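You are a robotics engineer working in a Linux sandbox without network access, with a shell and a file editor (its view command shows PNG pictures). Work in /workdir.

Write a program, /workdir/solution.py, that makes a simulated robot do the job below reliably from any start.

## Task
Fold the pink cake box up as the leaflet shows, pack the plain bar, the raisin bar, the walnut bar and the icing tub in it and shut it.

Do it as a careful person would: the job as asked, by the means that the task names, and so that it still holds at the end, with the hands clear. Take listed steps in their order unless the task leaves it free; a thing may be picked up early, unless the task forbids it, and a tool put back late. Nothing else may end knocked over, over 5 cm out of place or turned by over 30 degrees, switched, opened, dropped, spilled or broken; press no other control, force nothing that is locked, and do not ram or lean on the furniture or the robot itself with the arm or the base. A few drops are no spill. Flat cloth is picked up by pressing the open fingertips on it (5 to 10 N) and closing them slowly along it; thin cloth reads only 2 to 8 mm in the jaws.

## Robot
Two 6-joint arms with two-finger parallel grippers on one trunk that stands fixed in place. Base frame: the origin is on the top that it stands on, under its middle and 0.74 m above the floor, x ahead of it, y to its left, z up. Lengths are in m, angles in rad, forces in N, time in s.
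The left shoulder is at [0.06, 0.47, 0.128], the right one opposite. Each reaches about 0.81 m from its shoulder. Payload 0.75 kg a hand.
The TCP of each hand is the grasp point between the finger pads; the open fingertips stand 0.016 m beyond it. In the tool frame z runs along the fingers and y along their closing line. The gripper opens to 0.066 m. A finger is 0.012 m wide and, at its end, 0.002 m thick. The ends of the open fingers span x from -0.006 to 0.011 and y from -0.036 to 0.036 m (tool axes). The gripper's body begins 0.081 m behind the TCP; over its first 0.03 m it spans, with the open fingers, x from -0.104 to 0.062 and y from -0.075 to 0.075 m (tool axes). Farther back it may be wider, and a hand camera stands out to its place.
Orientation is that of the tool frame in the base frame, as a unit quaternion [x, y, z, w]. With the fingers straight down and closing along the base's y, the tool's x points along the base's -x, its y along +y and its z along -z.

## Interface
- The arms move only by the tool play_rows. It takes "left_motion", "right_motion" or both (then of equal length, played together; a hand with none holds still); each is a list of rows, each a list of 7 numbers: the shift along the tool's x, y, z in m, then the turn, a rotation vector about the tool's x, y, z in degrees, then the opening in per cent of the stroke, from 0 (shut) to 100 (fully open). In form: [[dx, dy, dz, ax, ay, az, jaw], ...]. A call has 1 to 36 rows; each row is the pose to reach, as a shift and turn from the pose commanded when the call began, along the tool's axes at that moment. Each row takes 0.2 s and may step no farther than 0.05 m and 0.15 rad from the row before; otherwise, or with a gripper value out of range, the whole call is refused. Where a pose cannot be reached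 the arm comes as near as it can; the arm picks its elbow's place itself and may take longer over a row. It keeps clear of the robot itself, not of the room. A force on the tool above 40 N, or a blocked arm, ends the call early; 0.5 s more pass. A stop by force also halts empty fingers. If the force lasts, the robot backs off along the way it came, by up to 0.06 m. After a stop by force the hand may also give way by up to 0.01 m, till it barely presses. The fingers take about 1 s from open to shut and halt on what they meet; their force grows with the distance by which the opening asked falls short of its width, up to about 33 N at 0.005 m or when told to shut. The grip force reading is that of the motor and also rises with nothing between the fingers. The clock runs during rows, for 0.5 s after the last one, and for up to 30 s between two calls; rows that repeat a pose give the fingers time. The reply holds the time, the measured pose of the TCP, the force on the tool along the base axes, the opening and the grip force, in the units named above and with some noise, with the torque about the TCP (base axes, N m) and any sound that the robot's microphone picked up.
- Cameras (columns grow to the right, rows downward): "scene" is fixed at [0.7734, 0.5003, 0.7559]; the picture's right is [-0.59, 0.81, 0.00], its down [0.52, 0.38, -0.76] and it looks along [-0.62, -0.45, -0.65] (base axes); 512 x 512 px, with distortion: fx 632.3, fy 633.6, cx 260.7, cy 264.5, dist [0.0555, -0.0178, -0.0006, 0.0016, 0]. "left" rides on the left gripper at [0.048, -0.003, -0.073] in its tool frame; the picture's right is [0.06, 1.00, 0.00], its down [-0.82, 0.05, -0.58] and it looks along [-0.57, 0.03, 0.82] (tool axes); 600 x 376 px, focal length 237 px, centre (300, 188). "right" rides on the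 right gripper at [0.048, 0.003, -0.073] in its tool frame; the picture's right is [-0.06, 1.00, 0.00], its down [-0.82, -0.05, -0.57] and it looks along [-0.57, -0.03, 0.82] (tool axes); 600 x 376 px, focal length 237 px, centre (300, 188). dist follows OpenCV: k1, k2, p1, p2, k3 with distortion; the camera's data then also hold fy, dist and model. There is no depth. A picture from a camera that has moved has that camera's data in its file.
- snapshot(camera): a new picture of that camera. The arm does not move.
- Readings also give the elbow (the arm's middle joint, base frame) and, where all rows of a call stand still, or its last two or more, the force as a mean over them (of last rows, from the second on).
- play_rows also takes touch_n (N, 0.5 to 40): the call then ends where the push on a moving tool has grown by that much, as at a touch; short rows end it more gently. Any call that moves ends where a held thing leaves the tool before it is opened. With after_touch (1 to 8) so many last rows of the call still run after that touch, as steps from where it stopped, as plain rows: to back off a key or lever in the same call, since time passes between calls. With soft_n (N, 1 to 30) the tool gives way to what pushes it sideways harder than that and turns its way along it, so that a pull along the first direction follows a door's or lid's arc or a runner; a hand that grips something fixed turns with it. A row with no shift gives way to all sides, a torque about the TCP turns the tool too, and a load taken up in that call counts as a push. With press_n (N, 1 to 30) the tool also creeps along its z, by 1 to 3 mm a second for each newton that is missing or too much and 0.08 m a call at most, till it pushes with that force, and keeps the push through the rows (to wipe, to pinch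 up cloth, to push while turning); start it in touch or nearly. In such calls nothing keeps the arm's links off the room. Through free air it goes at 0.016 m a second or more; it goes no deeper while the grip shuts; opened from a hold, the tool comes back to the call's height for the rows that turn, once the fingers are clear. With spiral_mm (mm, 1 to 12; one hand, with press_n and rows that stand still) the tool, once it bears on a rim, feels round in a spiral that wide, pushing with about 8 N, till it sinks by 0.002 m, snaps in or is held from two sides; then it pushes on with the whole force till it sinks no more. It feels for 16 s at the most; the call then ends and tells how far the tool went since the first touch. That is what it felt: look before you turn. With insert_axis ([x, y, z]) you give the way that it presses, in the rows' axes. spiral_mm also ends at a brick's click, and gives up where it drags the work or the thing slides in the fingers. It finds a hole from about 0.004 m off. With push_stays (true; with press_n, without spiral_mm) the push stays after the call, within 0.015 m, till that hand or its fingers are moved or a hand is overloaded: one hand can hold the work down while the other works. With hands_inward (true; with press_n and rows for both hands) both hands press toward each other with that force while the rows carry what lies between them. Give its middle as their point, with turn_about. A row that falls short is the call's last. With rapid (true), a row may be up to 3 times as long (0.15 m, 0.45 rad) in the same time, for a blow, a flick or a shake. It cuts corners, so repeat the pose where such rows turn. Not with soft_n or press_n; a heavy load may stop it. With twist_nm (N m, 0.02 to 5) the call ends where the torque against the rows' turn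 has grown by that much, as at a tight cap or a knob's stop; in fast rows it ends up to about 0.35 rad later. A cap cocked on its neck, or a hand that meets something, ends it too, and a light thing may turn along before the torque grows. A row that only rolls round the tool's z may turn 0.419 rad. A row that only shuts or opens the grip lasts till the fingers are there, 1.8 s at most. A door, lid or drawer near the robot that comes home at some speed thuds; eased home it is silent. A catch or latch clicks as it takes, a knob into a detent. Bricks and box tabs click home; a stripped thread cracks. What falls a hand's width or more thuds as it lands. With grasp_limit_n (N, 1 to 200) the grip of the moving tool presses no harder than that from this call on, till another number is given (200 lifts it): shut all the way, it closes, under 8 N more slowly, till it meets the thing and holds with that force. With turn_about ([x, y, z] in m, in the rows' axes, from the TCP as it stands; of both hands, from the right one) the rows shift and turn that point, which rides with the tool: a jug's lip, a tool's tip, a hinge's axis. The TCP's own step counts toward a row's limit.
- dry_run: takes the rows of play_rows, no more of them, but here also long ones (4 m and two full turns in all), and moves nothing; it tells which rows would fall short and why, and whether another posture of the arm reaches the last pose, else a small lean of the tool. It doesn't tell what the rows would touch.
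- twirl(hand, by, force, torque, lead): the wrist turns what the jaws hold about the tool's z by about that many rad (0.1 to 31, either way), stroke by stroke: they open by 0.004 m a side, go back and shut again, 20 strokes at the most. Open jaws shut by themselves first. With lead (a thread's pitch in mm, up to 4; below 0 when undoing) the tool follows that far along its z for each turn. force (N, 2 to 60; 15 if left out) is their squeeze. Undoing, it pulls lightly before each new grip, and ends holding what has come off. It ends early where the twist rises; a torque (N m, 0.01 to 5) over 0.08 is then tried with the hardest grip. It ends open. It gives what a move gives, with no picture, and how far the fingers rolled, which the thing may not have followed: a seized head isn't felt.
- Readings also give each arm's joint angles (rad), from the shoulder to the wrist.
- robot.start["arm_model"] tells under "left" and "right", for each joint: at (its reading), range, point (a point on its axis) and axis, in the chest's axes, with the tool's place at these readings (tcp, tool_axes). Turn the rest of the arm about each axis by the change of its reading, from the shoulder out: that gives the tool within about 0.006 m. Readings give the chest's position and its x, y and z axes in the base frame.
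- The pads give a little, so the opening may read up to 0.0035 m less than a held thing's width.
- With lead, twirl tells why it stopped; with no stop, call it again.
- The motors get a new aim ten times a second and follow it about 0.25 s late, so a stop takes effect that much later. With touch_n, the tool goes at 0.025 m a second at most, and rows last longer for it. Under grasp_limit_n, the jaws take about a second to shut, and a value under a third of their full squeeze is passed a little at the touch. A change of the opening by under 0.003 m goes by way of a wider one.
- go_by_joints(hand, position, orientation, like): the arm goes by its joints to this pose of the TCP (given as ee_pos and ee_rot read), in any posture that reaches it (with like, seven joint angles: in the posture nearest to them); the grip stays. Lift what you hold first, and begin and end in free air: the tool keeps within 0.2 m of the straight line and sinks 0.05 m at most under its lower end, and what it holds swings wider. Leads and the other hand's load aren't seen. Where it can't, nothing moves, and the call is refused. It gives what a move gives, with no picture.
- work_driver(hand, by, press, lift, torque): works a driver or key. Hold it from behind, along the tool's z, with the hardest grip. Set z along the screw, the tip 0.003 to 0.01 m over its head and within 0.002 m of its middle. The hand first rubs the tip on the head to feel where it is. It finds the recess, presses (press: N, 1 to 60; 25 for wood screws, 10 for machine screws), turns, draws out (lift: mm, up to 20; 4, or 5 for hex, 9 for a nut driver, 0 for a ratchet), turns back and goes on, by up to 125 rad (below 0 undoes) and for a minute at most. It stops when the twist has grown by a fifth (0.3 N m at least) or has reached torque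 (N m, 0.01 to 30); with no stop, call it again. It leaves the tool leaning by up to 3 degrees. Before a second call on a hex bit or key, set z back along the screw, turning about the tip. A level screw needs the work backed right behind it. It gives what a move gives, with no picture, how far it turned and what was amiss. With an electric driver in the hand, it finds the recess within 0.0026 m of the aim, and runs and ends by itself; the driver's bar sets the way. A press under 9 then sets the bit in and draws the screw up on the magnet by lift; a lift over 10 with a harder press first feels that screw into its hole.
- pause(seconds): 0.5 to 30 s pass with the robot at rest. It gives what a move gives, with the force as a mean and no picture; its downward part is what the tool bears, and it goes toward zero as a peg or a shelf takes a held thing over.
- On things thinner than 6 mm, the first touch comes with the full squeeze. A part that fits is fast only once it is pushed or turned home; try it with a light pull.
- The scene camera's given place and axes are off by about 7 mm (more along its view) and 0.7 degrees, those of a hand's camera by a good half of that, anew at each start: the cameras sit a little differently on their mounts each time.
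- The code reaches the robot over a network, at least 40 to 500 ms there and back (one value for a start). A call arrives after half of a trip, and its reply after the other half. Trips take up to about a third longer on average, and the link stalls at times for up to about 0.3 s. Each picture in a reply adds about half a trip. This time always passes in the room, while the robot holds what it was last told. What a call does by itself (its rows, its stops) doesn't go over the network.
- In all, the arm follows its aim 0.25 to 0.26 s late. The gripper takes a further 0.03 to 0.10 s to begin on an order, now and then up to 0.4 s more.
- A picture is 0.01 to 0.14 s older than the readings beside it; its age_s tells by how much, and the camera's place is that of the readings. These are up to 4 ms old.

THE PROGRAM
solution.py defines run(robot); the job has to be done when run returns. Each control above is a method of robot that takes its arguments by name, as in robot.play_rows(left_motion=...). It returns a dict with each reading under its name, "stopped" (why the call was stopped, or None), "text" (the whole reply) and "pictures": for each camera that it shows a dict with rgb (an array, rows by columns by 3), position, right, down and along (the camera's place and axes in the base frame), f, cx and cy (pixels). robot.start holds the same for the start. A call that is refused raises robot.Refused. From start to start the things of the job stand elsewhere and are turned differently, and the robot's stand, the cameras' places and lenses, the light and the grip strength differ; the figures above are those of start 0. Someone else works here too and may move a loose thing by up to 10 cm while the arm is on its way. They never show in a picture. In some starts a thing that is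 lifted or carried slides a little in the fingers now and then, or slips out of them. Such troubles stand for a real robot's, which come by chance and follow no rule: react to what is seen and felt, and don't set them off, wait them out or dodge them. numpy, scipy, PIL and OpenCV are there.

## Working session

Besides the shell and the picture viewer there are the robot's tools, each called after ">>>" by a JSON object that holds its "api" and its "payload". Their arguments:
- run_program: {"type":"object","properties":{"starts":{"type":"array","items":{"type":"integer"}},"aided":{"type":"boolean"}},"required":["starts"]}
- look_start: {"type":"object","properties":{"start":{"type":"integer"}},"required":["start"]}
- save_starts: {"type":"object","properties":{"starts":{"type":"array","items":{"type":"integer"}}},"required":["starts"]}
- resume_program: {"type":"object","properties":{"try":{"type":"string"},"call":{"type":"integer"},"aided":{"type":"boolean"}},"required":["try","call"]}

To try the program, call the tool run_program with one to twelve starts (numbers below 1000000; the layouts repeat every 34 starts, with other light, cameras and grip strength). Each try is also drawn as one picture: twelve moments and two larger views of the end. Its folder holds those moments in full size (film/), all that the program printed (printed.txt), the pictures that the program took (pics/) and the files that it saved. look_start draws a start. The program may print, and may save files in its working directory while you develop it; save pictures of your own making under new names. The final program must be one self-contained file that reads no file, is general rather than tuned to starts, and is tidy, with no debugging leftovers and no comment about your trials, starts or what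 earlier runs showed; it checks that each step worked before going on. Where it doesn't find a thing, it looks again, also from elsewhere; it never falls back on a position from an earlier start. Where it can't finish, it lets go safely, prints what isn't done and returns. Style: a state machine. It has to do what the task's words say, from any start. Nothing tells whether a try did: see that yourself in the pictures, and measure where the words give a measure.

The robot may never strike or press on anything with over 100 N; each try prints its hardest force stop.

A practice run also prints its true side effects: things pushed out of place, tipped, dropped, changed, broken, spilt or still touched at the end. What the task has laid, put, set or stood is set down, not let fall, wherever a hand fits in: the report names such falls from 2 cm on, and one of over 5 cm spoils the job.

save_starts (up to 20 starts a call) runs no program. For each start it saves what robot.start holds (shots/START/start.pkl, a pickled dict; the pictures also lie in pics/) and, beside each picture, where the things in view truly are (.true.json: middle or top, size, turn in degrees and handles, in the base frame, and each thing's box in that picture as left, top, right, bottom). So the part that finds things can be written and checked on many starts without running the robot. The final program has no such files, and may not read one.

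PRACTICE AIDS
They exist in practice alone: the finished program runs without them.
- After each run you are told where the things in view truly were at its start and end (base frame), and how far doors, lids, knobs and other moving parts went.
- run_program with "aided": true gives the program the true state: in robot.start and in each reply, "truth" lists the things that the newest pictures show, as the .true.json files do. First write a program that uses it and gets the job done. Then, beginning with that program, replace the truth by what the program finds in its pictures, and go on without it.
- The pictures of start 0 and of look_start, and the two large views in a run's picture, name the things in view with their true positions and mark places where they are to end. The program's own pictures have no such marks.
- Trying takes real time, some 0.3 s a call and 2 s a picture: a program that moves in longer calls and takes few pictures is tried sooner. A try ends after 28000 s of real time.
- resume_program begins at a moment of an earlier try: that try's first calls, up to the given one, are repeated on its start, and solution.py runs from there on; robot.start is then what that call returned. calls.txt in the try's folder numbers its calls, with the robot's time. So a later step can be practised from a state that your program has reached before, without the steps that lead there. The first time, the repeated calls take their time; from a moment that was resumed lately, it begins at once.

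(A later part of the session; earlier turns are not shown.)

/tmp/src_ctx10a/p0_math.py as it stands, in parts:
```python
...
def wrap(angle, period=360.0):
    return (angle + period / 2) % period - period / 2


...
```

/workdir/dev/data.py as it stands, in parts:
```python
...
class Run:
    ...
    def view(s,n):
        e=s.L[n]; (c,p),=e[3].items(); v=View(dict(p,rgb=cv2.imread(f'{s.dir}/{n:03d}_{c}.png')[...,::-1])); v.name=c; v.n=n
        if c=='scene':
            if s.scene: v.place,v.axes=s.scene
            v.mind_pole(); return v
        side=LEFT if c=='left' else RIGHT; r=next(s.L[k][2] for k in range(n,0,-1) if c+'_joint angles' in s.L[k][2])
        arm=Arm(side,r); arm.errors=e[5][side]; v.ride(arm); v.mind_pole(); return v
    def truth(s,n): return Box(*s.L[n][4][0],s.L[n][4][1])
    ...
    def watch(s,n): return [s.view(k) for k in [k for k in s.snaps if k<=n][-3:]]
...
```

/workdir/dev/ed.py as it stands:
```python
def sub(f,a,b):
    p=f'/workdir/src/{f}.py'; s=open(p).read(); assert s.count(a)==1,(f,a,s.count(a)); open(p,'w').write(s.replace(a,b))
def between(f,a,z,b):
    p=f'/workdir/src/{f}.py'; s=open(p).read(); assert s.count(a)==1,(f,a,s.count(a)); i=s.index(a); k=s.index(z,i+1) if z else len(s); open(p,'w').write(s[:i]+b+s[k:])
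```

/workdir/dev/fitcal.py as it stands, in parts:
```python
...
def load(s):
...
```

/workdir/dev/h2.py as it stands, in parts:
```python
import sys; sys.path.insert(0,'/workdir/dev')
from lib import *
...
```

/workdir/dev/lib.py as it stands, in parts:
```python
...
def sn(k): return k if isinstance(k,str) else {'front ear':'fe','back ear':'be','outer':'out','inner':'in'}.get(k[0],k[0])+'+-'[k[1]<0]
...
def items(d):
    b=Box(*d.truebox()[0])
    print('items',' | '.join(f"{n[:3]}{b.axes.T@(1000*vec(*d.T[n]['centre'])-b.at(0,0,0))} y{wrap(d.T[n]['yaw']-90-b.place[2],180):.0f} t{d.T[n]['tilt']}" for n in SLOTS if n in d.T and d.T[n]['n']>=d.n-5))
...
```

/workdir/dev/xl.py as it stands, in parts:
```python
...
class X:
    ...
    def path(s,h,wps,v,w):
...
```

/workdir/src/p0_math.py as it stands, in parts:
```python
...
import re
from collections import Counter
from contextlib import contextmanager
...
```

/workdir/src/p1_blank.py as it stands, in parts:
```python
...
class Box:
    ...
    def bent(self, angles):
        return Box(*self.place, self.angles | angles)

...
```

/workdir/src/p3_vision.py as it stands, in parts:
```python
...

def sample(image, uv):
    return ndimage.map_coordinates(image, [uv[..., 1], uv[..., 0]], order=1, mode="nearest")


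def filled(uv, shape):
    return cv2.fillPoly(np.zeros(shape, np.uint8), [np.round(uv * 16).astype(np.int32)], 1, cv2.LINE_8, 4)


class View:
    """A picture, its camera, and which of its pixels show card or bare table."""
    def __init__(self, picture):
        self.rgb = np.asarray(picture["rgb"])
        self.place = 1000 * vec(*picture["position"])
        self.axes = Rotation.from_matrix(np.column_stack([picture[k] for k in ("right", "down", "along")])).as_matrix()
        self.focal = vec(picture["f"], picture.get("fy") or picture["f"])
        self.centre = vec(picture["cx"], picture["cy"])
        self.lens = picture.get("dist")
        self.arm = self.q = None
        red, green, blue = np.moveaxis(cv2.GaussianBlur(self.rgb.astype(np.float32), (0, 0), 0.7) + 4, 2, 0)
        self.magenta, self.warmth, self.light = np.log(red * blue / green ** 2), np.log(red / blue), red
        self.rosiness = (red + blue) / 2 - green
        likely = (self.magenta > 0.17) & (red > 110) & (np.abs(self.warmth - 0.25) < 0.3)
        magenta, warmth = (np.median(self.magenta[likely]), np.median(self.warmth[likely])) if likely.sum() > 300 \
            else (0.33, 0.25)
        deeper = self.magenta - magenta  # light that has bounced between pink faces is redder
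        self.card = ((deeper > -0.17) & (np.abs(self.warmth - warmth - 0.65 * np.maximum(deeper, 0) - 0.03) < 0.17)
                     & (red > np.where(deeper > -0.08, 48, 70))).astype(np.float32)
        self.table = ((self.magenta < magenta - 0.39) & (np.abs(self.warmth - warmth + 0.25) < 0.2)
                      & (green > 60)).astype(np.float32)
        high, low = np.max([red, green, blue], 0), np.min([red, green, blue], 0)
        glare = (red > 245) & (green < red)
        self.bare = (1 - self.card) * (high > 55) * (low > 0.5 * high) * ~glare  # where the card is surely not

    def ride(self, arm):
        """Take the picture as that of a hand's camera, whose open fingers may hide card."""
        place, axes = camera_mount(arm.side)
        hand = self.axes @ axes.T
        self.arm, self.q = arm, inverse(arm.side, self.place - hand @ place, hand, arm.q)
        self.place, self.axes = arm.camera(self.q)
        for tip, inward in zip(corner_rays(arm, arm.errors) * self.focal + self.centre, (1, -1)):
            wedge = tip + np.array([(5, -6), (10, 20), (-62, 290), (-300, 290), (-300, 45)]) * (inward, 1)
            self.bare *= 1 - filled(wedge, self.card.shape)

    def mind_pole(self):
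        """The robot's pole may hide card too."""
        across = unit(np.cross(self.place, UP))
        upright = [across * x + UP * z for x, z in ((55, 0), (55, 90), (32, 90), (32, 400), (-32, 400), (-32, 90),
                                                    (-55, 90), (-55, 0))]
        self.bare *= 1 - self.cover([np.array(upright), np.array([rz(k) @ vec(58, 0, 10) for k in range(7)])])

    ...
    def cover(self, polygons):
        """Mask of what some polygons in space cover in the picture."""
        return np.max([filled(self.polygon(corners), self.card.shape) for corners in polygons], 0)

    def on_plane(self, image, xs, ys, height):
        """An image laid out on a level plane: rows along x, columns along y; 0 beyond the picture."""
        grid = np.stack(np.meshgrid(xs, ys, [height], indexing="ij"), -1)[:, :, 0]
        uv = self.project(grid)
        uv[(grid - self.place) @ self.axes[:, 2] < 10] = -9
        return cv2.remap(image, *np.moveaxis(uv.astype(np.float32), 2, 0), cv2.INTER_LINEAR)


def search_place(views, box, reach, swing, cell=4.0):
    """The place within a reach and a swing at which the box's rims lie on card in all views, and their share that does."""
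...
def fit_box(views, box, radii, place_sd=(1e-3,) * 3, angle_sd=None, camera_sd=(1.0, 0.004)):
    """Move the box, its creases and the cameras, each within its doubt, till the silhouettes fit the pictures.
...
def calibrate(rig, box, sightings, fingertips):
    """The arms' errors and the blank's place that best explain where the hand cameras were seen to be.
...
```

```bash
cd /workdir; cat > /tmp/e5.py <<'E'
import sys; sys.path.insert(0,'/workdir/dev')
from ed import *
sub('p3_vision','''        self.bare = (1 - self.card) * (high > 55) * (low > 0.5 * high) * ~glare  # where the card is surely not
''','''        self.bare = (1 - self.card) * (high > 55) * (low > 0.5 * high) * ~glare  # where the card is surely not
        self.clear = np.ones_like(self.card)

    def ignore(self, mask):
        self.bare, self.clear = self.bare * (1 - mask), self.clear * (1 - mask)

    def tint(self, name):
        """How much each pixel has the colour of a thing's label."""
        hue, saturation, value = cv2.split(cv2.cvtColor(self.rgb.astype(np.float32) / 255, cv2.COLOR_RGB2HSV))
        middle, spread, pale = LABELS[name]
        return (np.clip((spread - np.abs(wrap(hue - middle))) / 5, 0, 1) * np.clip((saturation - pale) / 0.12, 0, 1)
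                * (value > 0.13) * self.clear)
''')
sub('p3_vision','self.bare *= 1 - filled(wedge, self.card.shape)','self.ignore(filled(wedge, self.card.shape))')
sub('p3_vision','self.bare *= 1 - self.cover([np.array(upright), np.array([rz(k) @ vec(58, 0, 10) for k in range(7)])])','self.ignore(self.cover([np.array(upright), np.array([rz(k) @ vec(58, 0, 10) for k in range(7)])]))')
sub('p3_vision','''def sample(image, uv):''','''LABELS = {"plain bar": (28, 16, 0.24), "raisin bar": (290, 34, 0.14), "walnut bar": (104, 30, 0.2),
          "icing tub": (212, 18, 0.18)}  # hue, its spread, least saturation; the cake has the plain label's colour
TUB = "icing tub"


def sample(image, uv):''')
open('/workdir/src/p3_vision.py','a').write('''

# ---------------------------------------------------------------- seeing the things to pack

Thing = namedtuple("Thing", "place heading score")  # place: the middle of its underside


def match_thing(views, name, guess, reach, swing, cell, step):
    """The place near a guess at which a thing's top, with nothing like it around, fits the pictures best."""
    span, half = int(reach / cell), int(50 / cell)
    xs, ys = guess.place[:2, None] + cell * np.arange(-span - half, span + half + 1)
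    tints = {label: np.max([view.on_plane(view.tint(label), xs, ys, guess.place[2] + 20) for view in views], 0)
             for label in LABELS}
    own, cake = tints.pop(name), tints.pop("plain bar", None)
    cake, foreign = own if cake is None else cake, sum(tints.values())
    grid = cell * np.stack(np.meshgrid(*[np.arange(-half, half + 1)] * 2, indexing="ij"), -1)
    best = guess._replace(score=-np.inf)
    for heading in [guess.heading] if name == TUB else guess.heading + np.arange(-swing, swing + step / 2, step):
        along, across = np.abs(grid @ vec(cos(heading), sin(heading))), np.abs(grid @ vec(-sin(heading), cos(heading)))
        beyond = np.hypot(along, across) - 21 if name == TUB else np.maximum(along - 37, across - 19.5)
        top, fringe = np.clip(0.5 - beyond / cell, 0, 1), np.clip(np.minimum(beyond, 6 - beyond) / cell + 0.5, 0, 1)
        label = top * (along < 22)
        rim = np.clip(np.minimum(-beyond, 6 + beyond) / cell + 0.5, 0, 1)
        food = own if name == TUB else np.maximum(own, cake)
        score = sum(cv2.matchTemplate(image, (weight * mask / mask.sum()).astype(np.float32), cv2.TM_CCORR)
                    for image, mask, weight in ((own - foreign, label, 0.6), (food - foreign, rim, 0.4), (food, fringe, -0.3)))
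        i, j = np.unravel_index(np.argmax(score), score.shape)
        if score[i, j] > best.score:
            best = Thing(vec(xs[i + half], ys[j + half], guess.place[2]), wrap(heading + 90, 180) - 90, float(score[i, j]))
    return best


def find_thing(views, name, near, reach, grounds):
    """A thing within a reach of a point, lying at one of some heights; None if it does not show."""
    rough = match_thing(views, name, Thing(vec(*near[:2], grounds[0]), -90, 0), reach, 85, 3.0, 10)
    thing = max((match_thing(views, name, rough._replace(place=vec(*rough.place[:2], ground)), 12, 9, 1.0, 1.5)
                 for ground in grounds), key=lambda thing: thing.score)
    return thing if thing.score > 0.33 else None
''')
sub('p0_math','from collections import Counter','from collections import Counter, namedtuple')
E
python3 /tmp/e5.py; cd dev; cat > t_thing.py <<'E'
from data import *
from multiprocessing import Pool
cv2.setNumThreads(1)
def one(p):
    R=Run(os.path.basename(p)); R.calibrate(); out=[]; last=0
    for task,n in R.steps:
        if 'pack' in task:
            name=task[9:]; ns=[k for k in R.snaps if last<k<=n]; o=[]
            for j,k in enumerate(ns[:3]):
                if 'left' not in R.L[k][3]: continue
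                t=R.L[k][6][name]; c=1000*vec(*t['centre']); v=R.view(k); t0=time.process_time()
                g=[match_thing([v],name,Thing(vec(*c[:2],z),t['yaw'],0),12,9,1.0,1.5).score for z in (10,0)]
                th=find_thing([v],name,vec(140,265,0) if j==0 else c+(20,-30,0),170 if j==0 else 130,(10,) if j==0 else (10,0))
                o.append('NONE%.2f'%g[0] if th is None else f"{th.place-c+(0,0,20*(c[2]>25)*0+10)} h{0 if name==TUB else wrap(th.heading-t['yaw'],180):.0f} s{th.score:.2f}/{g[1]:.2f}")
            V=R.watch(n); B=R.truth(n); ins=[]
            for nm in SLOTS:
                th=find_thing(V,nm,B.at(0,0,0),75,(2,)); c=1000*vec(*R.L[n][6][nm]['centre'])
                ins.append('-' if th is None else f'{np.linalg.norm((th.place-c)[:2]):.0f}:{th.score:.2f}')
            out.append(f"{R.name[9:]} {name[:3]} "+' '.join(o)+' IN '+' '.join(ins))
        last=n
    return out
if __name__=='__main__':
    for o in Pool(2).map(one,sorted(glob.glob('/workdir/runs/'+sys.argv[1])),1): print('\n'.join(o))
E
export OMP_NUM_THREADS=1 OPENBLAS_NUM_THREADS=1; sleep 120; cat /tmp/obs.txt | grep -v "shut the lid"; time python3 t_thing.py '045_*' | sed 's/  */ /g; s/\[ /[/g'
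```

```text
1 pla [-7. -17. 0.] h-88 s0.55/0.50 [-4. 1. 0.] h1 s0.90/0.86 [-4. 1. 0.] h1 s0.87/0.82 IN 1:0.85 - - -
1 rai [-5. -1. 0.] h3 s0.63/0.63 [-4. -1. 0.] h0 s0.78/0.77 [-4. -1. 0.] h0 s0.78/0.76 IN 20:0.84 1:0.74 - -
1 wal [-3. -2. 0.] h0 s0.79/0.79 [-4. -2. 0.] h2 s0.82/0.80 [-4. -2. 0.] h0 s0.81/0.78 IN 19:0.84 1:0.74 1:0.74 -
1 ici [-4. -4. -1.] h0 s0.88/0.90 [-4. -5. -1.] h0 s0.88/0.83 [-4. -5. -1.] h0 s0.89/0.79 IN 19:0.84 1:0.74 0:0.72 1:0.92
11 pla [-4. -16. 0.] h89 s0.61/0.56 [1. 1. 0.] h0 s0.95/0.90 [1. 1. 0.] h0 s0.93/0.86 IN 4:0.89 - - -
11 rai NONE0.29 [2. -2. -10.] h-0 s0.73/0.73 [1. -4. -10.] h-0 s0.72/0.72 IN 23:0.87 2:0.75 - -
11 wal [1. 2. 0.] h0 s0.81/0.81 [2. 2. 0.] h0 s0.79/0.78 [2. 3. 0.] h0 s0.78/0.78 IN 2:0.89 2:0.74 2:0.80 -
11 ici [1. 0. -1.] h0 s0.78/0.84 [2. -2. -11.] h0 s0.84/0.84 [2. -4. -11.] h0 s0.82/0.82 IN 3:0.89 2:0.74 2:0.79 1:0.94
13 pla [-4. -15. 0.] h-90 s0.61/0.57 [3. 0. 0.] h1 s0.92/0.86 [3. 0. 0.] h1 s0.91/0.84 IN 3:0.88 - - -
13 rai [2. 1. 0.] h0 s0.75/0.74 [3. -3. -10.] h-1 s0.76/0.76 [2. -5. -10.] h-1 s0.76/0.76 IN 23:0.87 3:0.70 - -
13 wal [4. 1. 0.] h-2 s0.81/0.80 [2. 1. 0.] h0 s0.80/0.80 [3. 0. 0.] h0 s0.80/0.79 IN 2:0.88 2:0.70 1:0.76 -
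13 ici [3. 1. -1.] h0 s0.82/0.87 [2. -3. -11.] h0 s0.84/0.84 [2. -1. -1.] h0 s0.86/0.79 IN 1:0.88 2:0.71 1:0.77 1:0.92
16 pla [-2. 1. 0.] h1 s0.80/0.79 [0. 0. 0.] h1 s0.94/0.88 [0. 1. 0.] h1 s0.90/0.83 IN 4:0.88 - - -
16 rai [-3. 1. 0.] h2 s0.52/0.51 [0. 1. 0.] h0 s0.80/0.79 [-1. -4. -10.] h-1 s0.78/0.78 IN 3:0.85 1:0.75 - -
16 wal [-1. 0. 0.] h2 s0.82/0.81 [0. 0. 0.] h0 s0.82/0.81 [-1. -5. -10.] h0 s0.80/0.80 IN 21:0.86 1:0.75 2:0.79 -
16 ici [0. -1. -1.] h0 s0.86/0.89 [0. -1. -1.] h0 s0.87/0.85 [1. -1. -1.] h0 s0.87/0.82 IN 22:0.86 1:0.76 3:0.80 1:0.92

22 pla NONE0.25 [-4. 2. 0.] h0 s0.90/0.87 [-4. 3. 0.] h0 s0.87/0.84 IN 2:0.84 - - -
22 rai [-7. 1. 0.] h2 s0.61/0.64 [-5. -4. -10.] h0 s0.77/0.77 [-4. -5. -10.] h0 s0.77/0.77 IN 1:0.84 3:0.75 - -
22 wal [-3. 1. 0.] h1 s0.77/0.78 [-4. -3. -10.] h1 s0.80/0.80 [-2. -4. -10.] h1 s0.80/0.80 IN 2:0.85 3:0.76 2:0.77 -
22 ici [-4. -1. -1.] h0 s0.84/0.89 [-4. -5. -11.] h0 s0.84/0.84 [-4. -1. -1.] h0 s0.85/0.82 IN 1:0.85 2:0.76 2:0.76 2:0.92
25 pla [-3. -14. 0.] h8 s0.64/0.62 [2. 1. 0.] h0 s0.94/0.89 [2. 1. 0.] h0 s0.90/0.83 IN 4:0.90 - - -
25 rai [1. 0. 0.] h-0 s0.80/0.79 [2. 1. 0.] h-0 s0.79/0.78 [2. 1. 0.] h-0 s0.78/0.76 IN 18:0.87 2:0.73 - -
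25 wal [3. 1. 0.] h-1 s0.81/0.79 [1. 1. 0.] h0 s0.84/0.81 [1. 1. 0.] h0 s0.84/0.79 IN 18:0.87 2:0.74 2:0.80 -
25 ici [2. 0. -1.] h0 s0.88/0.90 [1. 0. -1.] h0 s0.89/0.86 [2. 0. -1.] h0 s0.89/0.81 IN 18:0.87 1:0.75 2:0.80 0:0.94
28 pla NONE0.24 [-2. -1. -10.] h0 s0.87/0.87 [-1. -1. -10.] h0 s0.87/0.87 IN 5:0.86 - - -
28 rai [-3. 1. 0.] h-0 s0.71/0.73 [-2. -2. -10.] h-0 s0.77/0.77 [-1. -3. -10.] h-0 s0.79/0.78 IN 26:0.85 1:0.75 - -
28 wal [0. 1. 0.] h-1 s0.78/0.79 [-1. -2. -10.] h0 s0.81/0.81 [0. -4. -10.] h0 s0.81/0.81 IN 27:0.85 0:0.75 2:0.77 -
28 ici [0. 0. -1.] h0 s0.84/0.90 [-1. -4. -11.] h0 s0.85/0.85 [-1. -1. -1.] h0 s0.83/0.83 IN 4:0.86 0:0.74 3:0.77 1:0.92
33 pla [-2. -12. 0.] h2 s0.63/0.59 [2. 1. 0.] h0 s0.90/0.85 [2. 1. 0.] h0 s0.87/0.81 IN 4:0.87 - - -
33 rai [0. 1. 0.] h1 s0.66/0.66 [2. 0. 0.] h-0 s0.79/0.78 [0. -5. -10.] h-0 s0.78/0.78 IN 4:0.86 3:0.77 - -
33 wal [2. 1. 0.] h0 s0.79/0.80 [2. 1. 0.] h-1 s0.81/0.81 [0. -5. -10.] h-1 s0.79/0.79 IN 4:0.87 2:0.77 2:0.80 -
33 ici [2. 1. -1.] h0 s0.87/0.90 [2. 0. -1.] h0 s0.86/0.84 NONE0.19 IN 4:0.87 2:0.76 2:0.80 -
33 ici [2. 0. -1.] h0 s0.88/0.91 [2. -1. -1.] h0 s0.86/0.84 [2. -1. -1.] h0 s0.86/0.80 IN 3:0.87 2:0.76 1:0.82 1:0.92
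4 pla [0. -14. 0.] h3 s0.63/0.58 [0. 2. 0.] h0 s0.93/0.90 [0. 3. 0.] h0 s0.90/0.86 IN 6:0.88 - - -
4 rai [0. 1. 0.] h1 s0.76/0.75 [1. -3. -10.] h-0 s0.79/0.79 [1. -4. -10.] h1 s0.76/0.76 IN 25:0.85 3:0.69 - -
4 wal [2. 2. 0.] h0 s0.82/0.80 [0. 1. 0.] h-0 s0.84/0.82 [0. 2. 0.] h0 s0.81/0.79 IN 24:0.86 4:0.69 4:0.79 -
4 ici [1. 1. -1.] h0 s0.86/0.88 [0. -1. -1.] h0 s0.87/0.85 [0. 0. -1.] h0 s0.88/0.82 IN 24:0.86 2:0.69 5:0.79 0:0.90

9 pla [0. -17. 0.] h-90 s0.46/0.38 [3. 1. 0.] h0 s0.90/0.88 [3. 1. 0.] h0 s0.87/0.83 IN 3:0.84 - - -
9 rai [1. 0. 0.] h-0 s0.34/0.34 [-8. 7. 0.] h-2 s0.48/0.48 [3. -5. -10.] h-2 s0.76/0.76 IN 3:0.84 2:0.74 - -
9 wal [4. 1. 0.] h0 s0.78/0.81 [4. 1. 0.] h-0 s0.81/0.81 [4. -4. -10.] h-2 s0.76/0.77 IN 2:0.85 3:0.74 4:0.75 -
9 ici [4. 0. -1.] h0 s0.84/0.88 [4. 0. -1.] h0 s0.84/0.84 [3. 0. -1.] h0 s0.86/0.81 IN 3:0.85 4:0.74 4:0.75 1:0.92
real	1m46.182s
user	1m42.330s
sys	0m0.795s
```

```bash
cd /workdir/dev; export OMP_NUM_THREADS=1 OPENBLAS_NUM_THREADS=1; cat /tmp/obs.txt | grep -v "shut the lid"; cat > /tmp/gl.py <<'E'
import sys; sys.path.insert(0,'/workdir/dev')
from data import *
for p in sorted(glob.glob('/workdir/runs/045_*')):
    R=Run(os.path.basename(p)); R.calibrate(); last=R.first
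    for task,n in R.steps:
        ns=[k for k in R.snaps if last<k<=n]
        if 'fold the back' in task and len(ns)==4:
            B=R.truth(last); T=R.truth(ns[0]); v=R.view(ns[0])
            g=B.bent({'back':8,'lid':-6}); sd={'back':6,'lid':8,('back ear',-1):8,('wing',-1):8}
            b,_,sup=fit_box([v],g,(10,8,6,4,3),(5,5,2.5),sd,(1e-3,1e-6))
            print(R.name,'moved',T.place-B.place,'err',b.place-T.place,f'sup {sup:.0f}',{sn(k):round(a) for k,a in T.angles.items() if abs(a)>2})
        last=n
    print('   q',[round(search_place(R.watch(n),R.truth(n),4,0)[1],2) for t,n in R.steps[::3]])
for k in range(34):
    st=pickle.load(open(f'/workdir/shots/{k}/start.pkl','rb')); t=json.load(open(glob.glob(f'/workdir/shots/{k}/pics/*scene.true.json')[0])); t=t if isinstance(t,list) else t.get('things',t)
    b=[x for x in t if x['name']=='pink cake box'][0]; p=vec(b['centre'][0]*1000,b['centre'][1]*1000,wrap(b['yaw']-90,180))+(6,-6,0)
    v=View(st['pictures']['scene']); v.mind_pole(); p0=v.place; _,_,sup=fit_box([v],Box(*p),(30,22,16,11,8,5,4,3,3),camera_sd=(9,0.014)); print(k,f'{sup:.0f}',f'{np.linalg.norm(v.place-p0):.0f}',f'{search_place([v],Box(*p),4,0)[1]:.2f}',end=' | ')
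E
python3 /tmp/gl.py
```

```text
045_start1 moved [-7. 11. -4.] err [1.  0.3 0.3] sup 134 {'back': 13, 'be-': 13, 'wing-': 7}
045_start1 moved [ 6.  0. -4.] err [0.8 0.7 0.4] sup 132 {'back': 22, 'lid': 3, 'be-': 5, 'wing-': 16}
   q [np.float32(0.84), np.float32(0.79), np.float32(0.75), np.float32(0.77), np.float32(0.75), np.float32(0.83), np.float32(0.79), np.float32(0.68), np.float32(0.58), np.float32(0.59), np.float32(0.58)]
045_start11 moved [-3.  6. -4.] err [-0.3  1.2  0.8] sup 117 {'back': 14, 'be-': 20, 'wing-': 4}
   q [np.float32(0.65), np.float32(0.7), np.float32(0.7), np.float32(0.62), np.float32(0.67), np.float32(0.79), np.float32(0.78), np.float32(0.69), np.float32(0.83)]
045_start13 moved [-3.  4. -3.] err [0.9 2.5 1. ] sup 91 {'back': 17, 'be-': 17, 'wing-': 9}
   q [np.float32(0.76), np.float32(0.69), np.float32(0.7), np.float32(0.74), np.float32(0.83), np.float32(0.68), np.float32(0.64)]
045_start16 moved [ 0.  4. -5.] err [-1.   0.4  0.1] sup 134 {'back': 16, 'be-': 16, 'wing-': 10}
   q [np.float32(0.82), np.float32(0.73), np.float32(0.74), np.float32(0.78), np.float32(0.74), np.float32(0.67)]
   q [np.float32(0.73), np.float32(0.72), np.float32(0.73)]
045_start22 moved [ 3.  1. -5.] err [-0.9 -1.1 -0. ] sup 186 {'back': 18, 'be-': 17, 'wing-': 10}
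   q [np.float32(0.77), np.float32(0.7), np.float32(0.78), np.float32(0.76), np.float32(0.7), np.float32(0.6)]
045_start25 moved [-3.  5. -2.] err [-0.6  1.2  0.8] sup 115 {'back': 16, 'be-': 16, 'wing-': 7}
   q [np.float32(0.71), np.float32(0.72), np.float32(0.69), np.float32(0.69), np.float32(0.7), np.float32(0.63), np.float32(0.56), np.float32(0.43), np.float32(0.43)]
045_start28 moved [ 14.  11. -11.] err [-14.2 -10.2   9.6] sup 17 {}
045_start28 moved [ 4.  0. -3.] err [-0.1  0.2  0.3] sup 123 {'back': 20, 'lid': 3, 'be-': 9, 'wing-': 19}
   q [np.float32(0.8), np.float32(0.8), np.float32(0.78), np.float32(0.76), np.float32(0.81), np.float32(0.78), np.float32(0.8), np.float32(0.72), np.float32(0.63)]
045_start33 moved [ 2.  4. -5.] err [-0.2  0.4 -0.2] sup 136 {'back': 16, 'be-': 17, 'wing-': 10}
   q [np.float32(0.83), np.float32(0.74), np.float32(0.75), np.float32(0.82), np.float32(0.82), np.float32(0.71), np.float32(0.68), np.float32(0.58), np.float32(0.67)]
045_start4 moved [ 6. -1. -2.] err [-0.5  0.1 -0.2] sup 96 {'back': 17, 'lid': 3, 'be-': 11, 'wing-': 25}
   q [np.float32(0.75), np.float32(0.75), np.float32(0.67), np.float32(0.75), np.float32(0.77), np.float32(0.65), np.float32(0.56)]
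045_start6 moved [-1.  1. -3.] err [-0.5  1.4 -0.4] sup 63 {'back': 16, 'be-': 16, 'wing-': 9}
   q [np.float32(0.77), np.float32(0.64), np.float32(0.61), np.float32(0.59), np.float32(0.61)]
045_start9 moved [ 4.  3. -5.] err [-0.4 -0.7  0.4] sup 195 {'back': 16, 'be-': 16, 'wing-': 9}
   q [np.float32(0.82), np.float32(0.82), np.float32(0.75), np.float32(0.75), np.float32(0.81), np.float32(0.8), np.float32(0.67), np.float32(0.75)]
0 264 16 0.81 | 1 283 10 0.82 | 2 266 9 0.86 | 3 283 7 0.84 | 4 244 13 0.83 | 5 251 14 0.86 | 6 220 23 0.68 | 7 200 6 0.66 | 8 271 19 0.79 | 9 260 9 0.83 | 10 252 2 0.79 | 11 259 19 0.83 | 12 273 8 0.82 | 13 261 9 0.84 | 14 286 12 0.81 | 15 266 9 0.82 | 16 294 8 0.82 | 17 285 9 0.85 | 18 253 17 0.84 | 19 291 10 0.85 | 20 237 7 0.81 | 21 223 14 0.81 | 22 281 15 0.82 | 23 190 10 0.61 | 24 165 7 0.30 | 25 241 12 0.77 | 26 210 6 0.79 | 27 232 8 0.68 | 28 288 11 0.83 | 29 183 11 0.33 | 30 272 3 0.87 | 31 274 14 0.84 | 32 247 3 0.74 | 33 260 12 0.83 | 
```

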